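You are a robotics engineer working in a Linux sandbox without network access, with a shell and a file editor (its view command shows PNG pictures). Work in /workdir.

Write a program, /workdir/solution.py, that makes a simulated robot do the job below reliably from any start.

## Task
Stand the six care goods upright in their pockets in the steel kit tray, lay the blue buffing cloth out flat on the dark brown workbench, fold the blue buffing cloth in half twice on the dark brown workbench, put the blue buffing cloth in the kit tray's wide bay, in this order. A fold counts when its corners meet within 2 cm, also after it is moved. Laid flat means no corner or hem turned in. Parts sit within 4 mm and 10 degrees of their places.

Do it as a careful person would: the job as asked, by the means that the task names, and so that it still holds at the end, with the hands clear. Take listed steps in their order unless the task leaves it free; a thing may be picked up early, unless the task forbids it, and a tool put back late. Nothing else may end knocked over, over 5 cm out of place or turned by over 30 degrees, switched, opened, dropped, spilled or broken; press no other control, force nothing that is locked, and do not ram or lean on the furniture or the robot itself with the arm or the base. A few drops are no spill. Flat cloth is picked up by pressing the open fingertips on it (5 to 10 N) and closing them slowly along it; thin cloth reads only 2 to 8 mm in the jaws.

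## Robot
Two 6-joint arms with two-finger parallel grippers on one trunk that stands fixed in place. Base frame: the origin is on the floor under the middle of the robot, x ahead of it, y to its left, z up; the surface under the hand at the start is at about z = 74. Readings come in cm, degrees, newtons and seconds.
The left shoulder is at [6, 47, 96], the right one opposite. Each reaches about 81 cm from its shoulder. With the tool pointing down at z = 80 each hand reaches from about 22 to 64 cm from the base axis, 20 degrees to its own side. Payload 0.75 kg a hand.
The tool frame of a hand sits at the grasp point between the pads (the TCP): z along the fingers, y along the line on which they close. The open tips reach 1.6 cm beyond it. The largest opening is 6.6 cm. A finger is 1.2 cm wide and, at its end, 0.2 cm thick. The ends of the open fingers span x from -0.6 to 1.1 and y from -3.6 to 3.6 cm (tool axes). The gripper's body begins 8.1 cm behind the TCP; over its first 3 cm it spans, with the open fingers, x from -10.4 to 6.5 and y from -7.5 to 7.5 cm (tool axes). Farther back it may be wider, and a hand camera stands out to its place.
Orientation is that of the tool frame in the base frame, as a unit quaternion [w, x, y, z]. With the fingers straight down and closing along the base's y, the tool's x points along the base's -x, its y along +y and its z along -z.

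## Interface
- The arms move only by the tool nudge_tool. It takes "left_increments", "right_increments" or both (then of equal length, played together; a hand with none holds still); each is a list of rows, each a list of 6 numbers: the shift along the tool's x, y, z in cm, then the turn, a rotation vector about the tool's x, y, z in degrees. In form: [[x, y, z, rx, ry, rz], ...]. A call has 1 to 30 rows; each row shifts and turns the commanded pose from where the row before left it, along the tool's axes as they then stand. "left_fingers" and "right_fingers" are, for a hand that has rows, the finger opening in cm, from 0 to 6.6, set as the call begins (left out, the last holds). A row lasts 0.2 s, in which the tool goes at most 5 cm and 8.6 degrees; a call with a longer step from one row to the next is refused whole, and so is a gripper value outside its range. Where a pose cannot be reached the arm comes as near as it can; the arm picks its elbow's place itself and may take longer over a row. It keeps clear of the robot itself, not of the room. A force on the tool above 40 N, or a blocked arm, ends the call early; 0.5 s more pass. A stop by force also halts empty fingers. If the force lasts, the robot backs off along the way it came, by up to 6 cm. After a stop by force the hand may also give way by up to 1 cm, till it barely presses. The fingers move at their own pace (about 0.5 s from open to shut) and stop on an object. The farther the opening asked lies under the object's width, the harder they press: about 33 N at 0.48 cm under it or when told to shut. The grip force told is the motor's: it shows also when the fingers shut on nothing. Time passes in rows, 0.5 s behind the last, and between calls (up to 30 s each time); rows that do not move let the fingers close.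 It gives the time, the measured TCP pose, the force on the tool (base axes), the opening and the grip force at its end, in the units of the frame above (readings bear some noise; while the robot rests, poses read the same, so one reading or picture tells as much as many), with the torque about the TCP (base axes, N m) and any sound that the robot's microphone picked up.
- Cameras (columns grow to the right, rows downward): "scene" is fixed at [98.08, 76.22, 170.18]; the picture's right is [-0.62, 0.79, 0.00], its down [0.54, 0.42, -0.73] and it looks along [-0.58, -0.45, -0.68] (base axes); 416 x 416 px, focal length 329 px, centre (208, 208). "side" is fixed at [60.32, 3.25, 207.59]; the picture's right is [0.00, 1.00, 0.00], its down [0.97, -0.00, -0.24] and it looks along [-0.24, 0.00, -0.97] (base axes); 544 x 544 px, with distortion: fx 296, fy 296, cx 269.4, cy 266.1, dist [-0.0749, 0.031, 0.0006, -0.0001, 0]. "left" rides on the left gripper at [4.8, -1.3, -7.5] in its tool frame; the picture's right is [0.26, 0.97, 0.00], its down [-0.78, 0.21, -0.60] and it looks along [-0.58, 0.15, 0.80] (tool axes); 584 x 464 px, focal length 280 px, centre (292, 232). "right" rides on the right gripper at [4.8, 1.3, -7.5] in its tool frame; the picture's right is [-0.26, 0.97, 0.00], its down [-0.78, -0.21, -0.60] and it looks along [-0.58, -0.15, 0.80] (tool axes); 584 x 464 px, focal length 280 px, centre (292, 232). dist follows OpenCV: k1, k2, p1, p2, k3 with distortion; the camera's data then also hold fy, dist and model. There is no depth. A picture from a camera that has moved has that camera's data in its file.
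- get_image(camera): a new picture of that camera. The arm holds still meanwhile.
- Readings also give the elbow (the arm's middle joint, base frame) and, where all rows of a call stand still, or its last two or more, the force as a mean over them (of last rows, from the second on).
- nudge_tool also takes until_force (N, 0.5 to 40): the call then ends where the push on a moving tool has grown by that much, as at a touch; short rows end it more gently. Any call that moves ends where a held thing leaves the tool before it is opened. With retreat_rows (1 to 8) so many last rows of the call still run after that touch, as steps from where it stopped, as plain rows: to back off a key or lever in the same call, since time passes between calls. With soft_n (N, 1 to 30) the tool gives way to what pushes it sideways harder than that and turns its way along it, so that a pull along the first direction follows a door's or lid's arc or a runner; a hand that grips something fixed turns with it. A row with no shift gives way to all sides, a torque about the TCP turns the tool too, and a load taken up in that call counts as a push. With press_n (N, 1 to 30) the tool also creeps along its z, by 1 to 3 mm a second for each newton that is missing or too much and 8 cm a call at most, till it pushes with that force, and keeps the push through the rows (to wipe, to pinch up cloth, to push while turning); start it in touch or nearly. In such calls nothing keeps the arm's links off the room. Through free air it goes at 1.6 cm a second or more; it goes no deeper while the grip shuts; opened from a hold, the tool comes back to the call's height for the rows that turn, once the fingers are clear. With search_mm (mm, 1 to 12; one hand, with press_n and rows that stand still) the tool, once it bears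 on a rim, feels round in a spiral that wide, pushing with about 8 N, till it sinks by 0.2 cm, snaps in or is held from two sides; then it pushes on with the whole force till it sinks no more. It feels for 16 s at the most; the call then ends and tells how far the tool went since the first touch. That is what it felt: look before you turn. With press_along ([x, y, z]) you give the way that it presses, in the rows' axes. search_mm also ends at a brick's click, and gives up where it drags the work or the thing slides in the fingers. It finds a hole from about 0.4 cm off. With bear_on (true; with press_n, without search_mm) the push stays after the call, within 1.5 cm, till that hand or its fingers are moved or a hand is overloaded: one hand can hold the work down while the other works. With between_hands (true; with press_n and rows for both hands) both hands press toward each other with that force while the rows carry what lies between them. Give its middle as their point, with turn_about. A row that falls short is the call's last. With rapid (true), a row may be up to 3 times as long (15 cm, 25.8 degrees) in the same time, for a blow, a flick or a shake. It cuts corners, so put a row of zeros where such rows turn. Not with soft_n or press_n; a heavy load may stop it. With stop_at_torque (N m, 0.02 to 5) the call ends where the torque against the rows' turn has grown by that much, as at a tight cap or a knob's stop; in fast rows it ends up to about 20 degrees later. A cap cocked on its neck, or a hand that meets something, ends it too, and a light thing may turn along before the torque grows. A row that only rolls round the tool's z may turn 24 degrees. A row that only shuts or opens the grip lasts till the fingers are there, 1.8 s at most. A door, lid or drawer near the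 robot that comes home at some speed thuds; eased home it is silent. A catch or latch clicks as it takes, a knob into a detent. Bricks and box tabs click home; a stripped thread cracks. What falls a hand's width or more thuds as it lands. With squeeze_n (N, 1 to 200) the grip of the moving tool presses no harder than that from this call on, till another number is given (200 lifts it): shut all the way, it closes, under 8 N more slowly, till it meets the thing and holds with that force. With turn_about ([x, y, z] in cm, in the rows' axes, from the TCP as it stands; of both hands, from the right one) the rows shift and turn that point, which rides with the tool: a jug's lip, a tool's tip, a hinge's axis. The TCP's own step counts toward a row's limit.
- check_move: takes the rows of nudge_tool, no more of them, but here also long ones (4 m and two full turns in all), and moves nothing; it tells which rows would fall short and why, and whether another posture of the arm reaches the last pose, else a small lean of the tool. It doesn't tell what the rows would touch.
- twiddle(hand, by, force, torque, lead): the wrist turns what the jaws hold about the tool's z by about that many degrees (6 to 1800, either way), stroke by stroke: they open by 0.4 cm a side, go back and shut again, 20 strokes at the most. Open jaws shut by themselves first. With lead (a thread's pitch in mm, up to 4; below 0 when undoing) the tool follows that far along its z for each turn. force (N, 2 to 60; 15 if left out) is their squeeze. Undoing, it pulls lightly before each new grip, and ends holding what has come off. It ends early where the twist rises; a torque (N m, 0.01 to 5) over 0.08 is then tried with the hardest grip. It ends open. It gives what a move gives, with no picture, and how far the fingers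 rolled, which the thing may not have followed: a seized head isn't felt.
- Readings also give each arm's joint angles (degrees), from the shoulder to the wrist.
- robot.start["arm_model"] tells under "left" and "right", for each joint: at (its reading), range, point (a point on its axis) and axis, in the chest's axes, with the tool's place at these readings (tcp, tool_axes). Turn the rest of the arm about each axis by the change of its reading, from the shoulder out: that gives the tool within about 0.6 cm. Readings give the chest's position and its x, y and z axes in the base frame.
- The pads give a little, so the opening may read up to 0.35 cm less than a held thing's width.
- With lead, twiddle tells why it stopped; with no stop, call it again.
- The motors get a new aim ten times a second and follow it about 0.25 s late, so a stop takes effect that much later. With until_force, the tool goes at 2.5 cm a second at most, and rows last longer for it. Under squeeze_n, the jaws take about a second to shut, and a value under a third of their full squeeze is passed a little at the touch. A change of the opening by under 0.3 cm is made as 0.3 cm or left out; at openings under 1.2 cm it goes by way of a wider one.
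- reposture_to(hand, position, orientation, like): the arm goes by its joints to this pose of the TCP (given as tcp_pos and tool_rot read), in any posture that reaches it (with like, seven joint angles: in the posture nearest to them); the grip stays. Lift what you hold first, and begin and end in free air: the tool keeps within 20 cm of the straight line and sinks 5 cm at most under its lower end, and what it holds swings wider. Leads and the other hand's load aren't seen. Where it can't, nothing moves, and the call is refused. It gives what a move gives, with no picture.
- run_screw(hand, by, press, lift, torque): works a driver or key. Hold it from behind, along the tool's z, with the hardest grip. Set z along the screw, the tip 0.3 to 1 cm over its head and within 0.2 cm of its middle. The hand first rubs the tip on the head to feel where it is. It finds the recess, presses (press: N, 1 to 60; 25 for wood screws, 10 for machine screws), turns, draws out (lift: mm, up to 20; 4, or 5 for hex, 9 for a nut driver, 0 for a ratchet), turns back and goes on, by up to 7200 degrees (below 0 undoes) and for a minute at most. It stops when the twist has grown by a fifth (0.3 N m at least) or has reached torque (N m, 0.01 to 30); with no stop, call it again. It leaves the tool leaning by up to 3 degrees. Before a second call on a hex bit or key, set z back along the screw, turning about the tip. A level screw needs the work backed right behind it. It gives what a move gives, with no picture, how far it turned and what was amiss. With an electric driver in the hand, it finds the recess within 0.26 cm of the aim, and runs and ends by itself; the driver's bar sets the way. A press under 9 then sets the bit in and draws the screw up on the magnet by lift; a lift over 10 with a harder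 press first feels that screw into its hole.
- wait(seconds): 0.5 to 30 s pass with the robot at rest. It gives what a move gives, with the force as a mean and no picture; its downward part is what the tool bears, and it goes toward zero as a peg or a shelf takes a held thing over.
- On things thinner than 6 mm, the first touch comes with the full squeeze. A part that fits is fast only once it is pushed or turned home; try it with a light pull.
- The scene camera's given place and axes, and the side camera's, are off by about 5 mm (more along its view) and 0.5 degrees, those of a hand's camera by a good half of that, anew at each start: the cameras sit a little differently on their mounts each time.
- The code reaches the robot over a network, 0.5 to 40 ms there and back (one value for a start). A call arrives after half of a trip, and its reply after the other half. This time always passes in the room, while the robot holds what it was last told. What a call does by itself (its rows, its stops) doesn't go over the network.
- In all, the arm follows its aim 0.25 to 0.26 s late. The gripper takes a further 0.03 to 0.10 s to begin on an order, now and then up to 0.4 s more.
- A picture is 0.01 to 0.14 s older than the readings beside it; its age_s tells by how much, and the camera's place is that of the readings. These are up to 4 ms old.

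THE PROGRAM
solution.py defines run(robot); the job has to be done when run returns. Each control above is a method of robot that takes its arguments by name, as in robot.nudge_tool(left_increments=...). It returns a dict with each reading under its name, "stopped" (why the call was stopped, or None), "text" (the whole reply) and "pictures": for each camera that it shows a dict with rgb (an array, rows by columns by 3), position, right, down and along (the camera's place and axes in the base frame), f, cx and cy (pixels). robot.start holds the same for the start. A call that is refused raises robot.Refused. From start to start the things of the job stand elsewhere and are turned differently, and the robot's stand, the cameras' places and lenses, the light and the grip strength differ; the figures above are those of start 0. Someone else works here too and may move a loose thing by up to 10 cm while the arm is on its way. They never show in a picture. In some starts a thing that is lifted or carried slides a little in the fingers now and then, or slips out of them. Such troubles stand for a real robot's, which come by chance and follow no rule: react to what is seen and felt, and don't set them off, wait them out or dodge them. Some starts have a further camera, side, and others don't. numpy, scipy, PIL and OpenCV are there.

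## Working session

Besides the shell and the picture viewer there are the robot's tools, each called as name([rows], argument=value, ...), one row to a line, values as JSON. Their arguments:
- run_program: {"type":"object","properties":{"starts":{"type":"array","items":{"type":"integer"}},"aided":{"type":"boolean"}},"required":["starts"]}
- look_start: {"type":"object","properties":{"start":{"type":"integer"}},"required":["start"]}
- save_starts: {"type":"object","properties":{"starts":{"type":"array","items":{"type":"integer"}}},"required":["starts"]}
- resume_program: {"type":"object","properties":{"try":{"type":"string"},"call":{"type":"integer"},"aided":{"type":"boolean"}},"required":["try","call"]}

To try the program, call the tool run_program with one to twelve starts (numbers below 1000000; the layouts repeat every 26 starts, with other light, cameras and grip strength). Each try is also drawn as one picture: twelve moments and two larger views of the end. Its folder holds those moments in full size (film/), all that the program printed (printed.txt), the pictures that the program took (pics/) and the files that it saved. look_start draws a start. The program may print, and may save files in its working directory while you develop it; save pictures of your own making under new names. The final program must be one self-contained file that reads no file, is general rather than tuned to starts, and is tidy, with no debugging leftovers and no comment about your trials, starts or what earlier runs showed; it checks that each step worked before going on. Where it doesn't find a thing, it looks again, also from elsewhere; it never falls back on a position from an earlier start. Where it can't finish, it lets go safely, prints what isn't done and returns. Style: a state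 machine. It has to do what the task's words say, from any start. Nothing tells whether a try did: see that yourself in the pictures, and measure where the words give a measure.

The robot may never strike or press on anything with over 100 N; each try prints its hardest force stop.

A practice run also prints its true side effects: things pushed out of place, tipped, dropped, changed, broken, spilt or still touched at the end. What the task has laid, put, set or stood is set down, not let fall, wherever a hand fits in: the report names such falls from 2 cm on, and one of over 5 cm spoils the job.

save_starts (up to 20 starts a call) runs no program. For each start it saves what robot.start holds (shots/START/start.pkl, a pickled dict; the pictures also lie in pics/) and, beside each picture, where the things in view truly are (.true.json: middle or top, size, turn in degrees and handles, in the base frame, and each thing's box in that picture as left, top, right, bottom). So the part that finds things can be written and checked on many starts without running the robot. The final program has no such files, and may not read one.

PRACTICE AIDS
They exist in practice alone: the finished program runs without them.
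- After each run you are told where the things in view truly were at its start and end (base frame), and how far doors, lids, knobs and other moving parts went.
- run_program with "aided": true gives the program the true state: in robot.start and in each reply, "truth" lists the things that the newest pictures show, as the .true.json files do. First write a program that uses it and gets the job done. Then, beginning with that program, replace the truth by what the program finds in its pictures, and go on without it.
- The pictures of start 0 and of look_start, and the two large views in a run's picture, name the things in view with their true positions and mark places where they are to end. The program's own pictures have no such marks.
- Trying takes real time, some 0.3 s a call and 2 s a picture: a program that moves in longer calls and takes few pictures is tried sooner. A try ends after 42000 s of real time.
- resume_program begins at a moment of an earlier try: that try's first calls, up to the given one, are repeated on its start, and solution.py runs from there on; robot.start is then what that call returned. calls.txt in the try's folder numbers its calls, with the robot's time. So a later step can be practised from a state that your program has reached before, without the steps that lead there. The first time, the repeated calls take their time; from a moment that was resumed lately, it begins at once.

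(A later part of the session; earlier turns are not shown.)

```bash
cd /workdir && cat src/g_sheet.py
```

```text
# ---------------------------------------------------------------- seeing the cloth

LENGTH, WIDTH, CELL, LINE = 38.8, 29.3, 4.85, 0.8
QUARTER = vec(15.5, 20.5)
CLOTH_POINTS = BENCH_CHART.points(BENCH + 0.2)


def over(values, limit):
    return np.maximum(values - limit, 0)


def angle_between(a, b):
    return np.degrees(np.arccos(np.clip(a @ b, -1, 1)))


def on_bench(point):
    return vec(point[0], point[1], BENCH)


def disk(radius):
    size = 2 * int(round(radius / BENCH_CHART.cell)) + 1
    return cv2.getStructuringElement(cv2.MORPH_ELLIPSE, (size, size))


def sharpness(view, points, steepest=0.68):
    """How well a view shows points on the bench: 0 where it does not, or only at a slant."""
    distance = np.linalg.norm(points - view.pose.p, axis=-1)
    steep = (view.pose.p[2] - points[..., 2]) / distance
    return np.where(view.shows(view.project(points)) & (steep > steepest), steep ** 3 / distance, 0)


def cloth_chart(view, points):
    """How much each cell of the bench's chart looks like the cloth, blue or white amid blue, in a view. Glare takes the blue out of white."""
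    tint = view.tint - view.bench_tint.astype(np.float32)
    blueness = tint[..., 1] - tint[..., 0] + 0.15 * np.clip((view.smooth[..., 1] - 225) / 25, 0, 1)
    blue_or_white = np.clip(np.minimum((blueness + 0.3 * tint[..., 2] - 0.42) / 0.3, (blueness - 0.12) / 0.1) + 0.5, 0, 1)
    pixels = view.project(points)
    blue = cv2.morphologyEx((sample(view.likeness("blue"), pixels) > 0.5).astype(np.uint8), cv2.MORPH_OPEN, disk(0.2))
    return sample(blue_or_white, pixels) * cv2.dilate(blue, disk(1.4))


def paleness(view, points):
    """How far from blue a view shows the points."""
    return sample(view.tint[..., 0] - view.tint[..., 1], view.project(points))


def weave_chart(pale):
    """For each cell, a complex number whose angle is four times the heading of the cloth's white lines there."""
    pale = cv2.GaussianBlur(pale, (0, 0), 1.2)
    slope = np.gradient(pale, axis=1) + 1j * np.gradient(pale, axis=0)
    return ndimage.uniform_filter(slope ** 4 / (np.abs(slope) ** 2 + 1e-9), 7)


def white_line(view, point, across, reach):
    """How far across from a point a view shows the white line that runs by it within reach, or None."""
    steps = np.arange(-reach, reach + 0.01, 0.1)
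    points = point + steps[:, None, None] * across + np.arange(-1.6, 1.7, 0.2)[:, None] * np.cross(UP, across)
    pale = np.median(paleness(view, points), axis=1)
    peak = over(pale, (pale.max() + np.median(pale)) / 2) * (np.abs(steps - steps[pale.argmax()]) < 0.7)
    P('  line %.2f at %.2f' % (pale.max() - np.median(pale), peak @ steps / (peak.sum() + 1e-9)))
    return peak @ steps / peak.sum() if peak.max() > 0.08 else None


def first_lines(white):
    """How far the first white lines are from a corner's short and long hem, by whether these are white themselves."""
    return np.where(white, CELL + LINE / 2, (vec(LENGTH, WIDTH) - LINE / 2) % CELL)


def hem_ahead(view, tip, along):
    """How far `along` from fingertips that hover over the cloth a view shows its end, or None if that is out of sight."""
    across = np.cross(along, UP) * np.sign(np.cross(along, UP) @ (view.pose.p - tip))
    steps = np.arange(1.0, 10, 0.2)
    points = on_bench(tip) + 0.2 * UP + steps[:, None, None] * along + np.arange(0.6, 3.2, 0.2)[:, None] * across
    cloth = np.median(cloth_chart(view, points), axis=1)
    end = np.cumsum(cloth - 0.3).argmax()
    P('  ahead %.1f' % steps[end], ''.join('%d' % (9 * x) for x in cloth), view.shows(view.project(points[end] + along)).mean())
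    return steps[end] if 3 < steps[end] < 8.5 and view.shows(view.project(points[end] + along)).mean() > 0.5 else None


Tip = collections.namedtuple("Tip", "place legs flaw")


class Layers(collections.namedtuple("Layers", "outer top gaps flap")):
    """What shows at a folded cloth's open corner: where its outermost hems meet, its top corner, and their gaps along each hem."""

    def meet_within(self, gap, covered=0.0):
        """Whether the corners are that close, if the top layer hides others that lie so far within it."""
        return norm(np.maximum(self.gaps, covered)) < gap and not self.flap


class Sheet:
    """The cloth as views show it at some height above the bench, each place taken from the view that shows it best."""

    def __init__(self, world, views=(), height=0.2):
        self.bench, self.height = world.surface(), height
        self.likeness, self.pale, self.sharpness = np.zeros((3, *BENCH_CHART.shape), np.float32)
        self.mask, self.weave = np.zeros(BENCH_CHART.shape, np.uint8), np.zeros(BENCH_CHART.shape, complex)
        self.area, self.outline, self.depth = 0.0, None, None
        for view in views:
            self.add(view)

    def add(self, view):
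        points = BENCH_CHART.points(BENCH + self.height)
        pale, shown = paleness(view, points), sharpness(view, points)
        better = shown > self.sharpness
        for chart, seen in ((self.likeness, cloth_chart(view, points)), (self.pale, pale), (self.weave, weave_chart(pale)), (self.sharpness, shown)):
            chart[better] = seen[better]
        mask = cv2.morphologyEx((cv2.GaussianBlur(self.likeness, (0, 0), 0.7) > 0.5).astype(np.uint8), cv2.MORPH_OPEN, disk(0.4))
        pieces, count = ndimage.label(mask)
        sizes = ndimage.sum(self.bench, pieces, range(1, count + 1)) * BENCH_CHART.cell ** 2
        if count and sizes.max() > 8:
            self.mask = ndimage.binary_fill_holes(pieces == 1 + sizes.argmax()).astype(np.uint8)
            contour = cv2.findContours(self.mask, cv2.RETR_EXTERNAL, cv2.CHAIN_APPROX_NONE)[0][0][:, 0]
            self.outline = np.column_stack([BENCH_CHART.places(contour), np.full(len(contour), BENCH)])
            self.area = self.mask.sum() * BENCH_CHART.cell ** 2
            self.depth = distance_chart(self.mask == 0) - distance_chart(self.mask == 1)

    def unseen(self):
        """Points to which the cloth may go on beyond what the views show."""
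        return CLOTH_POINTS[(cv2.dilate(self.mask, disk(1.0)) > 0) & (self.sharpness == 0)]

    def rectangle(self):
        """The least rectangle round the cloth: a frame with y along its long side, toward the left, and its size."""
        (x, y), size, angle = cv2.minAreaRect(self.outline[:, :2].astype(np.float32))
        return Pose(vec(x, y, BENCH), about_z(wrap(angle + 90 * (size[0] > size[1]), 180))), np.sort(size)

    def corner(self, far, left):
        """Where the cloth's edges meet at a corner of its rectangle, given by signs, and how far it stays from there."""
        frame, size = self.rectangle()
        points = frame.local(self.outline)[:, :2] * (far, left)
        gaps = np.linalg.norm(points - size / 2, axis=1)
        corner = np.percentile(points[gaps < gaps.min() + 4.5], 85, axis=0)
        return frame.apply(np.append(corner * (far, left), 0)), np.linalg.norm(points - corner, axis=1).min()

    def hems_meet(self, far, left):
        """The same by the hems well away from that corner, which may be turned in."""
        frame, size = self.rectangle()
        points = size / 2 - frame.local(self.outline)[:, :2] * (far, left)
        corner = [np.median(points[np.argsort(np.abs(points[:, 1 - i] - 10) + points[:, i] / 4)[:30], i]) for i in (0, 1)]
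        return frame.apply(np.append((size / 2 - corner) * (far, left), 0)), np.linalg.norm(points - corner, axis=1).min()

    def strays(self, size, corner):
        """How far at the most the outline strays from a rectangle of that size: by its corners' places, their cuts, and its dents."""
        signs = np.array([(1, 1), (1, -1), (-1, -1), (-1, 1)])
        corners, cuts = map(np.array, zip(*[corner(*sign) for sign in signs]))
        seen, ideal = (points @ (1, 1j) for points in (corners[:, :2], signs * (size + 0.6) / 2))
        fitted = seen.mean() + ideal * np.exp(1j * np.angle(np.vdot(ideal, seen - seen.mean())))
        edges = np.linspace(corners, np.roll(corners, 1, axis=0), 60).reshape(-1, 3)
        uncut = (spatial.distance.cdist(edges, corners) > 2 * cuts).all(1)
        return vec(np.abs(seen - fitted).max(), cuts.max(), (-on_chart(self.depth, edges) * uncut).max())

    def turned_in(self, corner, ways):
        """Where the white lines put the flat cloth's corner, whose hems run these ways, and how much of it is missing."""
        steps, band = np.arange(0.5, 1.5, 0.02) * CELL, np.arange(1.2, 1.81, 0.05) * CELL
        for way, across in (ways, ways[::-1], ways):
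            pale = np.median(sample(self.pale, BENCH_CHART.cells(corner + steps[:, None, None] * way + band[:, None] * across)), axis=1)
            corner = corner + way * np.angle(over(pale, np.median(pale)) ** 2 @ np.exp(2j * np.pi * steps / CELL)) / (2 * np.pi) * CELL
        points = (self.outline - corner) @ ways.T
        hems = [points[np.abs(points[:, 1 - i] - 1.5 * CELL) < 1.5, i].min(initial=CELL) for i in (0, 1)]
        return corner, max((points - np.clip(hems, -LINE / 2, LINE / 2)).sum(1).min() / np.sqrt(2), max(hems) - LINE / 2)

    def middle_line(self, axis):
        """How far along an axis of its rectangle the flat cloth's middle line lies off its true middle: away from the one hem that is white."""
        (frame, size), whiteness = self.rectangle(), []
        for side in (-1, 1):
            steps = side * (size[axis] / 2 + np.arange(-2.6, 0.6, 0.1))
            cells = BENCH_CHART.cells(frame.p + steps[:, None, None] * frame.R[:, axis] + np.arange(-11, 12, 0.5)[:, None] * frame.R[:, 1 - axis])
            cloth, pale = sample(self.likeness, cells), sample(self.pale, cells)
            whiteness.append(np.median((cloth ** 2 * (pale - pale.min(0))).sum(0)))
        return LINE / 2 * (1 if whiteness[0] > whiteness[1] else -1)

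    def white_hems(self, far, left):
        """Whether the short and the long hem are white at a corner of the flat cloth, given by signs."""
        return np.array([left * self.middle_line(1) < 0, far * self.middle_line(0) < 0])

    def to_middle(self, aside, view, point, reach):
        """The step from a point to so far aside from the middle of the flat cloth's width, if a view shows the line there within reach."""
        across = self.rectangle()[0].R[:, 0]
        return across * (white_line(view, point + (self.middle_line(0) - aside) * across, across, reach) or 0.0)

    def across_weave(self, place, way):
        """How far a direction is from following the white lines round a place, from 0 to 1."""
        points = place + box_points(*[np.arange(-6, 6.1, 0.4)] * 2, (0,))
        weave = on_chart(self.weave, points) * (on_chart(self.depth, points) > 0.8)
        return (abs(weave.sum()) - (weave.sum() * np.exp(-4j * np.radians(heading(way)))).real) / (2 * np.abs(weave).sum() + 1e-3)

    def cut(self, start, way, across):
        """Along a band from `start`, 1.2 to 3.8 cm to one side: the steps from where it meets the cloth on, and its paleness at each."""
        steps = np.arange(-4, 14, 0.1)
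        cells = BENCH_CHART.cells(start + steps[:, None, None] * way + np.arange(1.2, 3.9, 0.2)[:, None] * across)
        cloth, pale = (np.median(sample(chart, cells), axis=1) for chart in (self.likeness, self.pale))
        edge = np.cumsum(0.5 - cloth[steps < 6]).argmax() + 1
        return steps[edge:], pale[edge:]

    def creased_on_line(self, corner, way, across):
        """Whether a crease lies on a white line near a corner, so that no line shows just inside it."""
        pale = self.cut(corner, way, across)[1][:32]
        P('  crease', ''.join('%d' % np.clip((x - pale.min()) * 12, 0, 9) for x in pale))
        return (pale - np.minimum.accumulate(pale)).max() < 0.15

    def outer_corner(self, corner, ways):
        """Near a folded cloth's open corner, whose long and short hems run these ways, where the outermost of them meet."""
        for way, across in (ways, ways[::-1], ways):
            corner = corner + way * (self.cut(corner, way, across)[0][0] - 0.05)
        return corner

    def top_corner(self, corner, ways, white):
        """Near there, where the first cross of white lines puts the top layer's corner, and whether it is folded over instead.

        `white` tells which of its hems, that at the end and that at the side, are white themselves."""
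        pale = (self.pale - np.median(self.pale[self.mask > 0])) * (self.depth > 0.2)
        pale = cv2.GaussianBlur(pale, (0, 0), 0.25 / BENCH_CHART.cell)
        at = lambda points: ndimage.map_coordinates(pale, np.moveaxis(BENCH_CHART.cells(points), -1, 0)[::-1], order=1)
        lengths, offsets = first_lines(white), box_points(*[np.arange(-0.9, 3.3, 0.1)] * 2, (0,))[:, :2]
        crosses = corner + (lengths + offsets) @ ways
        legs = np.array([[about_z(angle) @ way for angle in range(-24, 25, 3)] for way in -ways])
        fits = at(crosses[:, None, None, None] + legs[:, :, None] * np.arange(-1.8, 3.9, 0.3)[:, None]).mean(-1)
        best = (fits.max(2).sum(1) - 0.02 * np.linalg.norm(offsets, axis=1)).argmax()
        legs = legs[(0, 1), fits[best].argmax(1)]
        within = at(crosses[best] + box_points(*[np.arange(1.1, 3.7, 0.2)] * 2, (0,))[:, :2] @ legs)
        contrast, stain = fits[best].max(1).min() - np.median(within), within.max() - np.median(within)
        P('  top %.2f %.2f' % (contrast, stain), (crosses[best] + lengths @ legs - corner) @ ways.T); self.cross = crosses[best], legs * lengths[:, None]  #D
        return crosses[best] + lengths @ legs, stain > 0.55 * contrast

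    def layers(self, corner, ways, white):
        """Both of these."""
        outer = self.outer_corner(corner, ways)
        top, flap = self.top_corner(outer, ways, white)
        return Layers(outer, top, ways @ (top - outer), flap)

    def tips(self):
        """The outline's convex corners, each with the directions of its two legs and how unlike a true corner it is."""
        ring = np.vstack([self.outline, self.outline[:1]])
        run = np.append(0, np.cumsum(np.linalg.norm(np.diff(ring, axis=0), axis=1)))
        steps = np.arange(0, run[-1], 0.2)
        at = lambda shift: np.column_stack([np.interp(steps + shift, run, ring[:, i], period=run[-1]) for i in range(3)])
        bulge = on_chart(self.depth, (at(-2.5) + at(2.5)) / 2) > 0
        bulge = bulge * np.linalg.norm((at(-2.5) + at(2.5)) / 2 - at(0), axis=1)
        found = np.flatnonzero((bulge == ndimage.maximum_filter1d(bulge, 21, mode="wrap")) & (bulge > 0.6))
        legs = [[unit(at(5 * side)[i] - at(side)[i]) for side in (-1, 1)] for i in found]
        return [Tip(at(0)[i], pair, min(abs(angle_between(*pair) - 90) / 30, 1) + min(over(1.35, bulge[i]) / 0.5, 1))
                for i, pair in zip(found, legs)]

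    def alignment(self, start, end, parts=4):
        """How well the white lines on the cloth's side of a line follow it, from -1 to 1: they do along a hem that lies on top."""
        inward = unit(np.cross(end - start, UP))
        inward *= np.sign(inward @ (self.outline.mean(0) - start))
        points = np.linspace(start, end, 160)[:, None] + np.arange(0, 6, 0.25)[:, None] * inward
        weave = (on_chart(self.weave, points) * (on_chart(self.depth, points) > 1.2)).reshape(parts, -1)
        return np.mean((weave.sum(1) * np.exp(-4j * np.radians(heading(end - start)))).real / (np.abs(weave).sum(1) + 1e-3))

    def true_corners(self):
        """The places of the outline's tips, those first that are square and lie along the white lines."""
        doubt = lambda tip: tip.flaw - sum(self.alignment(tip.place, tip.place + 9 * leg, 1) for leg in tip.legs)
        return [tip.place for tip in sorted(self.tips(), key=doubt)]

    def offset(self, view, point, radius):
        """How far from where it was charted a closer view shows the cloth round a point, or None if it differs."""
        likeness, shown = cloth_chart(view, CLOTH_POINTS), sharpness(view, CLOTH_POINTS, 0.4)
        column, row = np.round(BENCH_CHART.cells(point)).astype(int)
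        half, reach = int(radius / BENCH_CHART.cell), 20
        around = lambda chart, size: cv2.getRectSubPix(np.float32(chart), (2 * size + 1,) * 2, (float(column), float(row)))
        weight = around(shown > 0, half) * disk(half * BENCH_CHART.cell)
        misfit = cv2.matchTemplate(around(self.likeness, half + reach), around(likeness, half), cv2.TM_SQDIFF, mask=weight)
        shifts = np.stack(np.meshgrid(*[np.arange(-reach, reach + 1)] * 2), -1) * BENCH_CHART.cell
        misfit = misfit * BENCH_CHART.cell ** 2 + 0.3 * np.linalg.norm(shifts, axis=2)
        share = np.exp((misfit.min() - misfit) / 0.3)
        shift = (shifts * share[..., None]).sum((0, 1)) / share.sum()
        cloth = (around(likeness, half) * weight).sum() * BENCH_CHART.cell ** 2
        P('  offset', -shift, 'misfit %.1f cloth %.0f' % (misfit.min(), cloth))
        return flat(-shift) if misfit.min() < 2 + radius and norm(shift) < 3.6 and cloth > 6 else None
```

```bash
cd /workdir && cat src/h_hold.py
```

```text
# ---------------------------------------------------------------- holding the cloth

FINGERTIP = vec(0.35, 0, TIP)
JOINT_SOFTNESS = vec(0.16, 0.16, 0.19, 0.5, 0.5, 0.5)
LEANS = np.arange(0.0, 72.0)
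SPREAD, SWEEP = 4.0, 1.5


def tips_at(point, R):
    return Pose(point - R @ FINGERTIP, R)


def lean_needed(arm, point, R, axis, reach):
    """The least turn of the tool about `axis` through its tips that brings the wrist within `reach`."""
    back = R @ (arm.model.wrist - FINGERTIP)
    along, angles = axis * (axis @ back), np.radians(LEANS)[:, None]
    wrists = point + along + (back - along) * np.cos(angles) + np.cross(axis, back) * np.sin(angles)
    wrists = arm.base_fault(arm.errors).local(wrists)
    bent = arm.model.posture(wrists)[:, 1] - arm.errors[1] < arm.model.limits[1, 1] - 2.5
    easy = bent & (np.linalg.norm(wrists - arm.shoulder, axis=1) < reach)
    return LEANS[easy.argmax() if easy.any() else -1]


def reaching(arm, point, R):
    """The tool with its tips at the point and axes R, leaning away from its shoulder as far as it has to."""
    axis = np.cross(unit(flat(point - arm.shoulder)), UP)
    return tips_at(point, turn(lean_needed(arm, point, R, axis, 57.0) * axis) @ R)


@functools.lru_cache(maxsize=None)
def snug_cloud(opening):
    """The gripper's points without the corners of its body's bounds, which its rail and its brackets leave empty."""
    cloud = gripper_cloud(opening)
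    return cloud[(np.abs(cloud[:, :2]) < (4.3, 3.1)).any(1)]


@functools.lru_cache(maxsize=None)
def gripper_tree():
    return spatial.cKDTree(gripper_cloud(SPREAD))


def arms_apart(joints):
    """The gap between the arms at the given joint angles."""
    if len(joints) < 2:
        return np.inf
    tools = [arm.tool_at(q) for arm, q in joints.items()]
    limbs = [np.linspace(tool.apply(arm.model.wrist), arm.model.chain(q + arm.errors[:6])[1][2], 7)
             for tool, (arm, q) in zip(tools, joints.items())]
    hands = gripper_tree().query(tools[0].local(tools[1].apply(gripper_cloud(SPREAD))))[0].min()
    forearms = [gripper_tree().query(tool.local(limb))[0].min() - 5.5 for tool, limb in zip(tools, limbs[::-1])]
    return min(hands, *forearms, spatial.distance.cdist(*limbs).min() - 11)


def passage(world, joints, stages, room=0.3, opening=3.0):
    """The arms' joints after they have gone from `joints` through stages of poses, or None if they cannot."""
    joints = dict(joints)
    for stage in stages:
        for arm, pose in zip(joints, stage):
            path = arm.line([pose], 3.0, seed=joints[arm])
            if path is None or any(q[4] < 10 or abs(q[5]) > 172 for q in path):
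                WHY['joints ' + arm.side] += 1
                return None
            if world.gaps(pose.apply(snug_cloud(opening)))[1:].min() < room:
                WHY['room %s %s' % (arm.side, 'walls foam plate bin rags t t t t t t t'.split()[world.gaps(pose.apply(snug_cloud(opening)))[1:].argmin()])] += 1
                return None
            joints[arm] = path[-1]
        if arms_apart(joints) < 1.5:
            WHY['apart'] += 1
            return None
    return joints


class Pinch:
    """How a hand sets its open fingertips on the cloth round a point, with its camera facing `yaw`.

    It leans about the line of its fingertips as far as reach and room ask; `joints` is None where no lean will do.
    A `roll` lets it reach farther, but then only one fingertip bears."""

    def __init__(self, world, arm, point, yaw, eye_distance=18.0, roll=0.0):
        self.world, self.arm, self.point, self.yaw = world, arm, on_bench(point), yaw
        self.level, self.eye_distance, self.roll = pointing_down(yaw), eye_distance, roll
        axis, roll_axis = (np.cross(way * np.sign(way @ (self.point - arm.shoulder)), UP) for way in self.level.T[:2])
        rolled = turn(roll * roll_axis) @ self.level
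        least, self.joints = lean_needed(arm, self.point, rolled, axis, 57.5), None
        for self.lean in [lean for lean in (least, least + 10, least + 20, least + 30) if lean <= 48] + [-5, -12, -24] * int(least == 0):
            R = turn(self.lean * axis) @ rolled
            edge = vec(0.5 * np.clip(-R[2, 0] / 0.15, -1, 1), 0, 0)
            self.tool = Pose(self.point + 0.2 * UP - R @ (FINGERTIP + edge), R)
            self.gap = min(world.gaps(self.tool.apply(snug_cloud(SPREAD)))[1:].min(), self.tool.apply(GRIPPER[-8:])[:, 2].min() - BENCH - 0.8)
            self.joints = arm.joints_for(self.tool, np.zeros(6)) if self.gap > 0.8 else None
            if self.joints is not None:
                break

    def shifted(self, shift):
        return Pinch(self.world, self.arm, self.point + shift, self.yaw, self.eye_distance, self.roll)

    def nudged(self, shift):
        """The shifted pinch if the hand reaches it, else this one."""
        pinch = self.shifted(shift)
        return self if pinch.joints is None else pinch

    def sideways(self, way):
        """The direction in which the fingers close, as far as it goes that way."""
        closing = self.level[:, 1]
        return closing * np.clip(1.5 * closing @ unit(way), -1, 1)

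    def pressing(self, force):
        """Joints at which the fingertips bear down with about that force."""
        return self.joints - 0.46 * force * JOINT_SOFTNESS * self.arm.model.jacobian(self.joints)[1][2]

    def lookout_joints(self):
        """Joints above the pinch at which the camera looks at its place, or None."""
        tool = Pose(self.point - self.tool.R @ self.arm.mount.apply(self.eye_distance * unit((0, -0.4, 1))), self.tool.R)
        for height in (8, 11, 14):
            tool = tool.shifted(over(BENCH + height, tool.apply(FINGERTIP)[2]) * UP)
            if self.world.gaps(tool.apply(gripper_cloud(OPEN))).min() > 1.0:
                return self.arm.joints_for(tool, self.joints)
        return None

    def cost(self):
        """How awkward the pinch is; infinite where the hand does not reach or fit, with some reach to spare."""
        if self.joints is None or abs(self.joints[5]) > 165 or self.joints[4] < 12 or self.lookout_joints is None \
                or self.shifted(1.8 * unit(flat(self.point - self.arm.shoulder))).joints is None:
            return np.inf
        return (self.lean / 25) ** 2 + 0.6 * over(2.5, self.gap) + over(abs(self.joints[5]), 90) / 60


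class Carry:
    """One or two hands that carry the cloth together, to stations: their middle's x, y and z, their turn and their span.

    A single hand leads the cloth away from a point `behind` it."""

    def __init__(self, pinches, behind=None):
        self.pinches, self.arms = pinches, [pinch.arm for pinch in pinches]
        self.behind = behind
        self.middle = np.mean([pinch.point for pinch in pinches], axis=0)
        self.line = pinches[0].point - (pinches[-1].point if behind is None else behind)
        self.station = vec(*self.middle[:2], BENCH + 2.2, 0, norm(pinches[0].point - pinches[-1].point))

    def tips(self, station):
        return [station[:3] + about_z(station[3]) @ unit(pinch.point - self.middle) * station[4] / 2 for pinch in self.pinches]

    def stages(self, stations, step=4.0):
        """The tools' poses on the way through the stations."""
        fine = [self.station]
        for end in stations:
            change = np.abs(end - fine[-1])
            fine += list(np.linspace(fine[-1], end, int(max(norm(change[:3]), change[3] / 3, change[4] / 2) / step) + 2)[1:])
        return [[reaching(pinch.arm, tip, about_z(station[3]) @ pinch.level) for pinch, tip in zip(self.pinches, self.tips(station))]
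                for station in fine[1:]]

    def passable(self, world, stations):
        return passage(world, {pinch.arm: pinch.joints for pinch in self.pinches}, self.stages(stations, 6.0)) is not None


@dataclasses.dataclass
class FaceGrip:
    """How a hand takes all the layers of a folded cloth near an open corner, `inset` from its `side` and `depth` inside its hem.

    A stroke raises the end into an arch. The hand then lies over, slides its lower finger in under the arch and shuts."""

    world: World
    arm: Arm
    stroker: Arm
    corner: np.ndarray
    inward: np.ndarray
    side: np.ndarray
    inset: float
    depth: float
    gathered: float
    facing: float
    askew: float

    ROLL, GAPE = 60.0, 6.0

    def __post_init__(self):
        self.hem = self.corner - self.inset * self.side
        self.way = about_z(self.askew * np.cross(self.side, self.inward)[2]) @ self.inward
        self.level, self.axis = pointing_down(heading(self.way) + self.facing), np.cross(self.way, UP)

    def stroke(self):
        deep = (1.4 + OPEN / 2 * abs(self.way @ self.side)) / (self.way @ self.inward)
        return Pinch(self.world, self.stroker, self.hem + deep * self.way, heading(self.way) + 180 * (self.stroker is not self.arm), 20.0)

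    def shifted(self, shift):
        return dataclasses.replace(self, corner=self.corner + shift)

    def pose(self, point, roll, spin=0.0):
        """The tool with its tips at a point, lying over by `roll` and turned about the vertical by `spin`."""
        return reaching(self.arm, point, about_z(spin) @ turn(roll * self.axis) @ self.level)

    def lower_tip(self, depth, height):
        """The open tool lying over with its lower fingertip so far inside the hem and above the bench."""
        R = turn(self.ROLL * self.axis) @ self.level
        return Pose(self.hem + depth * self.way + height * UP - R @ (FINGERTIP - vec(0, np.sign(R[2, 1]) * self.GAPE / 2, 0)), R)

    def tip_of(self, tool):
        """How far inside the hem and above the bench the open tool's lower fingertip is."""
        tip = tool.apply(FINGERTIP - vec(0, np.sign(tool.R[2, 1]) * self.GAPE / 2, 0)) - self.hem
        return vec(tip @ self.way, tip[2])

    def lying_over(self):
        return [self.pose(self.hem - 3 * self.way + 5 * UP, 0.5 * self.ROLL), self.lower_tip(-2.2, 1.5), self.lower_tip(-1.6, 0.5)]

    def shut(self):
        return tips_at(self.hem + self.depth * self.way + 1.1 * UP, turn(48 * self.axis) @ self.level)

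    def joints_when_in(self):
        """The joints with the finger under the arch, or None if the hand does not reach or fit on the way there."""
        if not np.isfinite(self.stroke.cost):
            WHY['stroke ' + self.arm.side] += 1
            return None
        poses = [*self.lying_over(), self.lower_tip(-1.1, -0.1), self.lower_tip(self.depth, 0.5)]
        joints = self.arm.joints_for(poses[0], np.zeros(6))
        return None if joints is None else passage(self.world, {self.arm: joints}, [[pose] for pose in poses], 1.0)


class Hands:
    """What the hands do with the cloth."""

    def __init__(self, body, calibration):
        self.body, self.calibration = body, calibration
        self.taken_at, self.pinches, self.blanks = {}, {}, {}

    def outlook(self, arm, joints):
        """The view that the open hand would have at these joints."""
        if arm not in self.blanks:
            self.body.set_fingers([arm], OPEN, squeeze_n=200)
            self.blanks[arm] = self.body.look(arm)
        view = copy.copy(self.blanks[arm])
        view.pose = arm.camera_at(joints)[0]
        return view

    def overlook(self, arm, points, clear=82.0):
        """Joints from which a hand sees all the points as well as it can."""
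        aims = points.mean(0) + box_points((-4, 0, 4), (-4, 0, 4), (0,))[::2]
        options = [q for aim in aims for q in arm.viewpoints(aim, (22, 27, 33, 40), clear)]
        if not options:
            raise Trouble("the %s hand cannot see the cloth" % arm.side)
        return max(options, key=lambda q: np.log(sharpness(self.outlook(arm, q), points) + 1e-4).sum())

    def look_from(self, arm, joints):
        self.body.rise(arm, 84)
        self.body.travel(arm, joints, 86, OPEN)
        return self.body.look(arm)

    def look_for(self, sheet, arm, joints, point, radius):
        """Look from these joints. Returns the view and how far from its charted place it shows the cloth round a point."""
        view = self.look_from(arm, joints)
        shift = sheet.offset(view, point, radius)
        if shift is None:
            raise Trouble("the cloth does not lie as it was seen")
        return view, shift

    def over_corner(self, arm, corner, inward, side, clear=82.0):
        """Joints from which a hand sees the cloth's corner well."""
        steps = np.arange(-2.5, 9, 1.4)
        return self.overlook(arm, corner + box_points(steps, steps, (0,))[:, :2] @ np.array([inward, -side]), clear)

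    def glance(self, sheet, arm, corner, inward, side):
        """Look from above the cloth's corner. Returns the view and how far from its charted place it shows it."""
        self.body.park(self.body.other(arm))
        return self.look_for(sheet, arm, self.over_corner(arm, corner, inward, side), corner, 6.0)

    def sight(self, sheet, pinch, point):
        """From above a pinch, see how far from its charted place the cloth round a point lies."""
        return self.look_for(sheet, pinch.arm, pinch.lookout_joints, point, 6.0)[1]

    def sight_line(self, sheet, pinch, hem, guide):
        """The same for a pinch on the flat cloth's short hem, which `guide` leads to its place beside a white line."""
        view, shift = self.look_for(sheet, pinch.arm, pinch.lookout_joints, hem, 17.0)
        return shift + guide(view, pinch.point + shift + 0.7 * unit(pinch.point - hem) + 0.2 * UP, 2.3)

    def press(self, pinch, opening, force):
        """Set the fingertips down on the cloth; on the bench, that also tells how high they truly are."""
        body, arm = self.body, pinch.arm
        if pinch.joints is None:
            raise Trouble("the %s hand does not reach the cloth" % arm.side)
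        body.move(arm, [pinch.tool.shifted(4 * UP), pinch.tool.shifted(1.2 * UP)], 2.5, opening)
        body.settle([arm], 0.22)
        self.slide([pinch], None, force)
        P('  pressed', arm.side, 'lean', pinch.lean, (arm.tool.p - pinch.tool.p).round(1), 'F', arm.force[2])
        if pinch.world.level_at(pinch.point) == BENCH:
            self.calibration.touch(arm, arm.tool.p[2] - pinch.tool.p[2] - 0.1)

    def slide(self, pinches, opening, force):
        """Set the fingers' opening while the hands go on to pinches close by, bearing down."""
        paths = {pinch.arm: np.linspace(pinch.arm.goal, pinch.pressing(force), 5)[1:] for pinch in pinches}
        self.body.follow(paths, opening, free=False, squeeze_n=60)

    def press_astride(self, pinch, force, guide):
        """Set the fingertips down, and again until `guide` sees them in their place. Returns the pinch then."""
        self.press(pinch, CELL, force)
        for _ in range(3):
            shift = guide(self.body.look(pinch.arm), pinch.arm.tool.apply(FINGERTIP), 1.3)
            P('  centre', shift[:2].round(2))
            if norm(shift) < 0.22:
                break
            pinch = pinch.nudged(0.8 * shift)
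            self.press(pinch, CELL, force)
        return pinch

    def pinch(self, pinch, inward, guide=None):
        """Press the open fingertips on the cloth, draw the outer one to the inner one and lift a little. Returns the pinch then.

        The closing fingers push the soft arm aside. It lifts from where it then is, since springing back would pleat the cloth."""
        body, arm = self.body, pinch.arm
        for force, least in ((7, 0.16), (9, 0.12)):
            if guide:
                pinch = self.press_astride(pinch, force, guide)
            else:
                self.press(pinch, SPREAD, force)
            shut = pinch.nudged(pinch.sideways(inward) * SPREAD / 2)
            self.taken_at[arm] = shut.tool
            with contextlib.suppress(Slip):
                self.slide([shut], 0.0, force)
            P('  aside', flat(arm.tool.p - shut.tool.p)[:2], (arm.tool.p - shut.tool.p)[2].round(2))
            shut = shut.nudged(flat(arm.tool.p - shut.tool.p))
            with contextlib.suppress(Slip):
                body.follow({arm: [shut.pressing(4)] + (arm.line([shut.tool.shifted(2 * UP)], 1.0, seed=shut.joints) or [])}, 0.0, free=False)
            P('  pinched', arm.side, arm.opening, flat(arm.tool.p - shut.tool.p)[:2])
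            if self.holding(arm, least):
                self.pinches[arm] = shut
                return shut
        raise Trouble("the %s hand does not get hold of the cloth" % arm.side)

    def arch(self, grip):
        """Gather the end into an arch that is high enough to stand by itself."""
        body, arm = self.body, grip.stroker
        self.press(grip.stroke, OPEN, 5.5)
        with contextlib.suppress(Slip):
            body.follow({arm: [arm.goal] * 2}, grip.gathered, free=False, squeeze_n=200)
        with contextlib.suppress(Slip):
            body.move(arm, [grip.stroke.tool.shifted(1.3 * UP)], 1.0, grip.gathered + 0.5, free=False)
        body.move(arm, [grip.stroke.tool.shifted(3.5 * UP)], 1.5, OPEN, free=False)

    def smooth(self, pinch, opening):
        """Press the fingertips astride an arch and part them, so that it lies flat again."""
        self.set_down_on(pinch, opening)
        self.body.follow({pinch.arm: [pinch.arm.goal] * 3}, OPEN, free=False)
        self.body.move(pinch.arm, [pinch.tool.shifted(4 * UP)], 1.5, free=False)

    def pat(self, world, arm, corner, inward, start):
        """Push a corner that may stand up outward with the shut fingertips, from so far inside it, and press it down."""
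        body = self.body
        for yaw in heading(corner - arm.shoulder) + vec(0, 45, -45, 90, -90, 135, -135):
            above, *poses = (reaching(arm, corner + inside * inward + height * UP, pointing_down(yaw))
                             for inside, height in ((start, 10), (start, 1.2), (0.8, 0.95), (0.8, 0.0), (0.8, 10)))
            joints = arm.joints_for(above, np.zeros(6))
            if joints is not None and passage(world, {arm: joints}, [[pose] for pose in poses], 0.3, 1.0):
                body.rise(arm, 84)
                body.travel(arm, joints, 84, 0.8)
                body.move(arm, poses[:1], 2.0)
                body.settle([arm], 0.25, 2)
                P('  pat', arm.side, (arm.tool.p - poses[0].p).round(1), arm.force[2])
                body.move(arm, poses[1:3], 0.5, free=False)
                P('  pat', arm.side, (arm.tool.p - poses[2].p).round(1), arm.force[2])
                body.move(arm, poses[3:], 2.0, free=False)
                return
        P('  no pat')

    def stroke(self, pinches, force):
        """Take a hand that bears on the cloth along through pinches, and lift it."""
        arm, last = pinches[0].arm, pinches[-1].tool
        self.body.follow({arm: [pinch.pressing(force) for pinch in pinches + pinches[-1:]]}, free=False)
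        P('  stroke', arm.side, (arm.tool.p - last.p).round(1))
        self.body.move(arm, [last.shifted(2 * UP), last.shifted(5 * UP)], 1.5, free=False)

    def slide_under(self, grip):
        """Feel for the bench with the lower finger, and slide it along the bench in under the arch."""
        body, arm = self.body, grip.arm
        body.settle([arm], 0.2)
        CLOTH('arch', grip)
        body.move(arm, [grip.lower_tip(-1.4, -0.8)], 0.4, free=False)
        floor = grip.tip_of(arm.tool)[1]
        P('  touch', grip.tip_of(arm.tool), arm.force)
        body.move(arm, [grip.lower_tip(-1.2, floor - 0.25), grip.lower_tip(grip.depth - 1.1, floor - 0.25)], 0.5, free=False)
        P('  slid', grip.tip_of(arm.tool), arm.force)
        lag = np.clip(grip.depth - 1.1 - grip.tip_of(arm.tool)[0], 0, 1.2)
        body.move(arm, [grip.lower_tip(grip.depth - 1.1 + lag, floor - 0.1), grip.lower_tip(grip.depth, floor + 0.6)], 0.5, free=False)
        P('  in', grip.tip_of(arm.tool))

    def shut_on(self, grip, thickness):
        """Lie over, slide in and shut the fingers. If they hold less than that thickness, a layer is left out, and they open again."""
        body, arm = self.body, grip.arm
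        body.move(arm, grip.lying_over(), 2.5, grip.GAPE)
        self.slide_under(grip)
        body.follow({arm: arm.line([grip.shut()], 1.0, 3)}, 0.0, free=False)
        CLOTH('shut %.2f' % arm.opening, grip)
        if not thickness < arm.opening < 2.0:
            body.follow({arm: arm.line([grip.lower_tip(grip.depth - 0.5, 0.6)], 1.0, 3)}, grip.GAPE, free=False)
            raise Trouble("the fingers do not hold all the layers")
        self.taken_at[arm], self.pinches[arm] = grip.shut(), None

    def take_by_faces(self, sheet, grip, thickness):
        """Take a folded cloth's end, each hand after a look of its own, or else leave it smooth. Returns the grip as it then is."""
        body, arm, stroker = self.body, grip.arm, grip.stroker
        own = None if stroker is arm else self.glance(sheet, arm, grip.corner, grip.inward, grip.side)[1]
        body.park(body.other(stroker))
        stroked = grip.shifted(self.sight(sheet, grip.stroke, grip.corner))
        self.arch(stroked)
        grip = stroked if own is None else grip.shifted(own)
        try:
            if own is not None:
                body.park(stroker)
                body.travel(arm, arm.joints_for(grip.lying_over()[0].shifted(5 * UP), np.zeros(6)), 86)
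            self.shut_on(grip, thickness)
        except Trouble:
            if arm.tool.p[2] < BENCH + 6:
                body.move(arm, [grip.lower_tip(-2.2, 1.4), grip.lying_over()[0]], 1.0, grip.GAPE, free=False)
            body.park(body.other(stroker))
            self.smooth(stroked.stroke, 2.5)
            raise
        return grip

    def set_down_on(self, pinch, opening):
        """Come over a pinch and bear lightly on the cloth there with the open fingertips."""
        self.body.rise(pinch.arm, 82)
        above = (pinch.arm.joints_for(pinch.tool.shifted(height * UP), pinch.joints) for height in (10, 7, 5, 4))
        self.body.travel(pinch.arm, next((q for q in above if q is not None), None), 84, opening)
        self.press(pinch, opening, 4.5)

    def lay_down(self, arm, laying, leaving):
        """Take the cloth through the poses, open the fingers and withdraw."""
        self.body.move(arm, laying, 2.0, free=False)
        if not self.holding(arm):
            raise Trouble("the cloth has left the fingers")
        self.body.follow({arm: arm.line([laying[-1].shifted(0.45 * UP)], 1.0, 2)}, 2.2, free=False)
        self.taken_at.clear()
        self.body.move(arm, leaving, 1.5, free=False)

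    def holding(self, arm, least=0.12):
        return arm in self.taken_at and least < arm.opening < 2.0

    def carry(self, carry, stations, step=2.5):
        self.body.move_both(dict(zip(carry.arms, zip(*carry.stages(stations)))), step, free=False)
        carry.station = stations[-1]
        if not all(self.holding(arm) for arm in carry.arms):
            raise Trouble("the cloth has left the fingers")

    def stretch(self, carry, step, most):
        """Part the hands until the cloth between them holds them back; let it come to rest at that span, and return it."""
        while True:
            span = norm(np.subtract(*[arm.tool.apply(FINGERTIP) for arm in carry.arms]))
            P('  span %.1f lag %.2f' % (span, carry.station[4] - span))
            step = 1.2 if carry.station[4] - span > 0.45 else step
            if carry.station[4] - span > 0.75 or carry.station[4] + step > most:
                break
            self.carry(carry, [carry.station + vec(0, 0, 0, 0, step)])
        self.carry(carry, [vec(*carry.station[:4], span)])
        self.body.wait(1.0)
        return span

    def iron(self, strokes):
        """Land the fingertips and part them under pressure, so that the pinched pleats lie flat again."""
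        fitting = [all(pinch.joints is not None for pinch in stroke) for stroke in strokes]
        P('  iron', fitting)
        self.body.move_both({landed.arm: [reaching(landed.arm, landed.point + 1.2 * UP, landed.level) if not fits
                                          else landed.tool.shifted(0.4 * UP)] for (landed, _), fits in zip(strokes, fitting)}, 1.5, free=False)
        for pinches, opening in zip(zip(*itertools.compress(strokes, fitting)), (None, SPREAD + 0.4)):
            self.slide(pinches, opening, 4)

    def let_go(self, carry, opening):
        """Open the fingers and draw them up and away."""
        self.body.set_fingers(carry.arms, opening)
        self.taken_at.clear()
        paths = {}
        for arm, tip in zip(carry.arms, carry.tips(carry.station)):
            tool, away = arm.tool_at(arm.goal), unit(flat(arm.shoulder - tip))
            paths[arm] = [tool.shifted(3 * UP + away), tool.shifted(10 * UP + 5 * away)]
        self.body.move_both(paths, 1.5, free=False)

    def put_back(self):
        """Lower what the hands hold to where they took it, let go, and rise."""
        body = self.body
        tools = {arm: tool for arm, tool in self.taken_at.items() if self.holding(arm, 0.02)}
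        if tools:
            above = lambda arm: tools[arm].shifted(max(arm.tool.p[2] - tools[arm].p[2], 2) * UP)
            far = [arm for arm in tools if norm(flat(arm.tool.p - tools[arm].p)) > 8]
            if far and len(tools) == 1:
                body.rise(far[0], BENCH + 29)
            for stage in (above, lambda arm: tools[arm].shifted(0.8 * UP)):
                goals = {arm: arm.joints_for(stage(arm), np.zeros(6)) for arm in tools}
                if all(q is not None for q in goals.values()):
                    count = max(len(arm.sweep(q)) for arm, q in goals.items())
                    body.follow({arm: np.linspace(arm.goal, q, 2 * count + 1)[1:] for arm, q in goals.items()}, free=False)
        body.set_fingers(body.arms, SPREAD, squeeze_n=200)
        self.taken_at.clear()
        for arm in body.arms:
            body.rise(arm)
```

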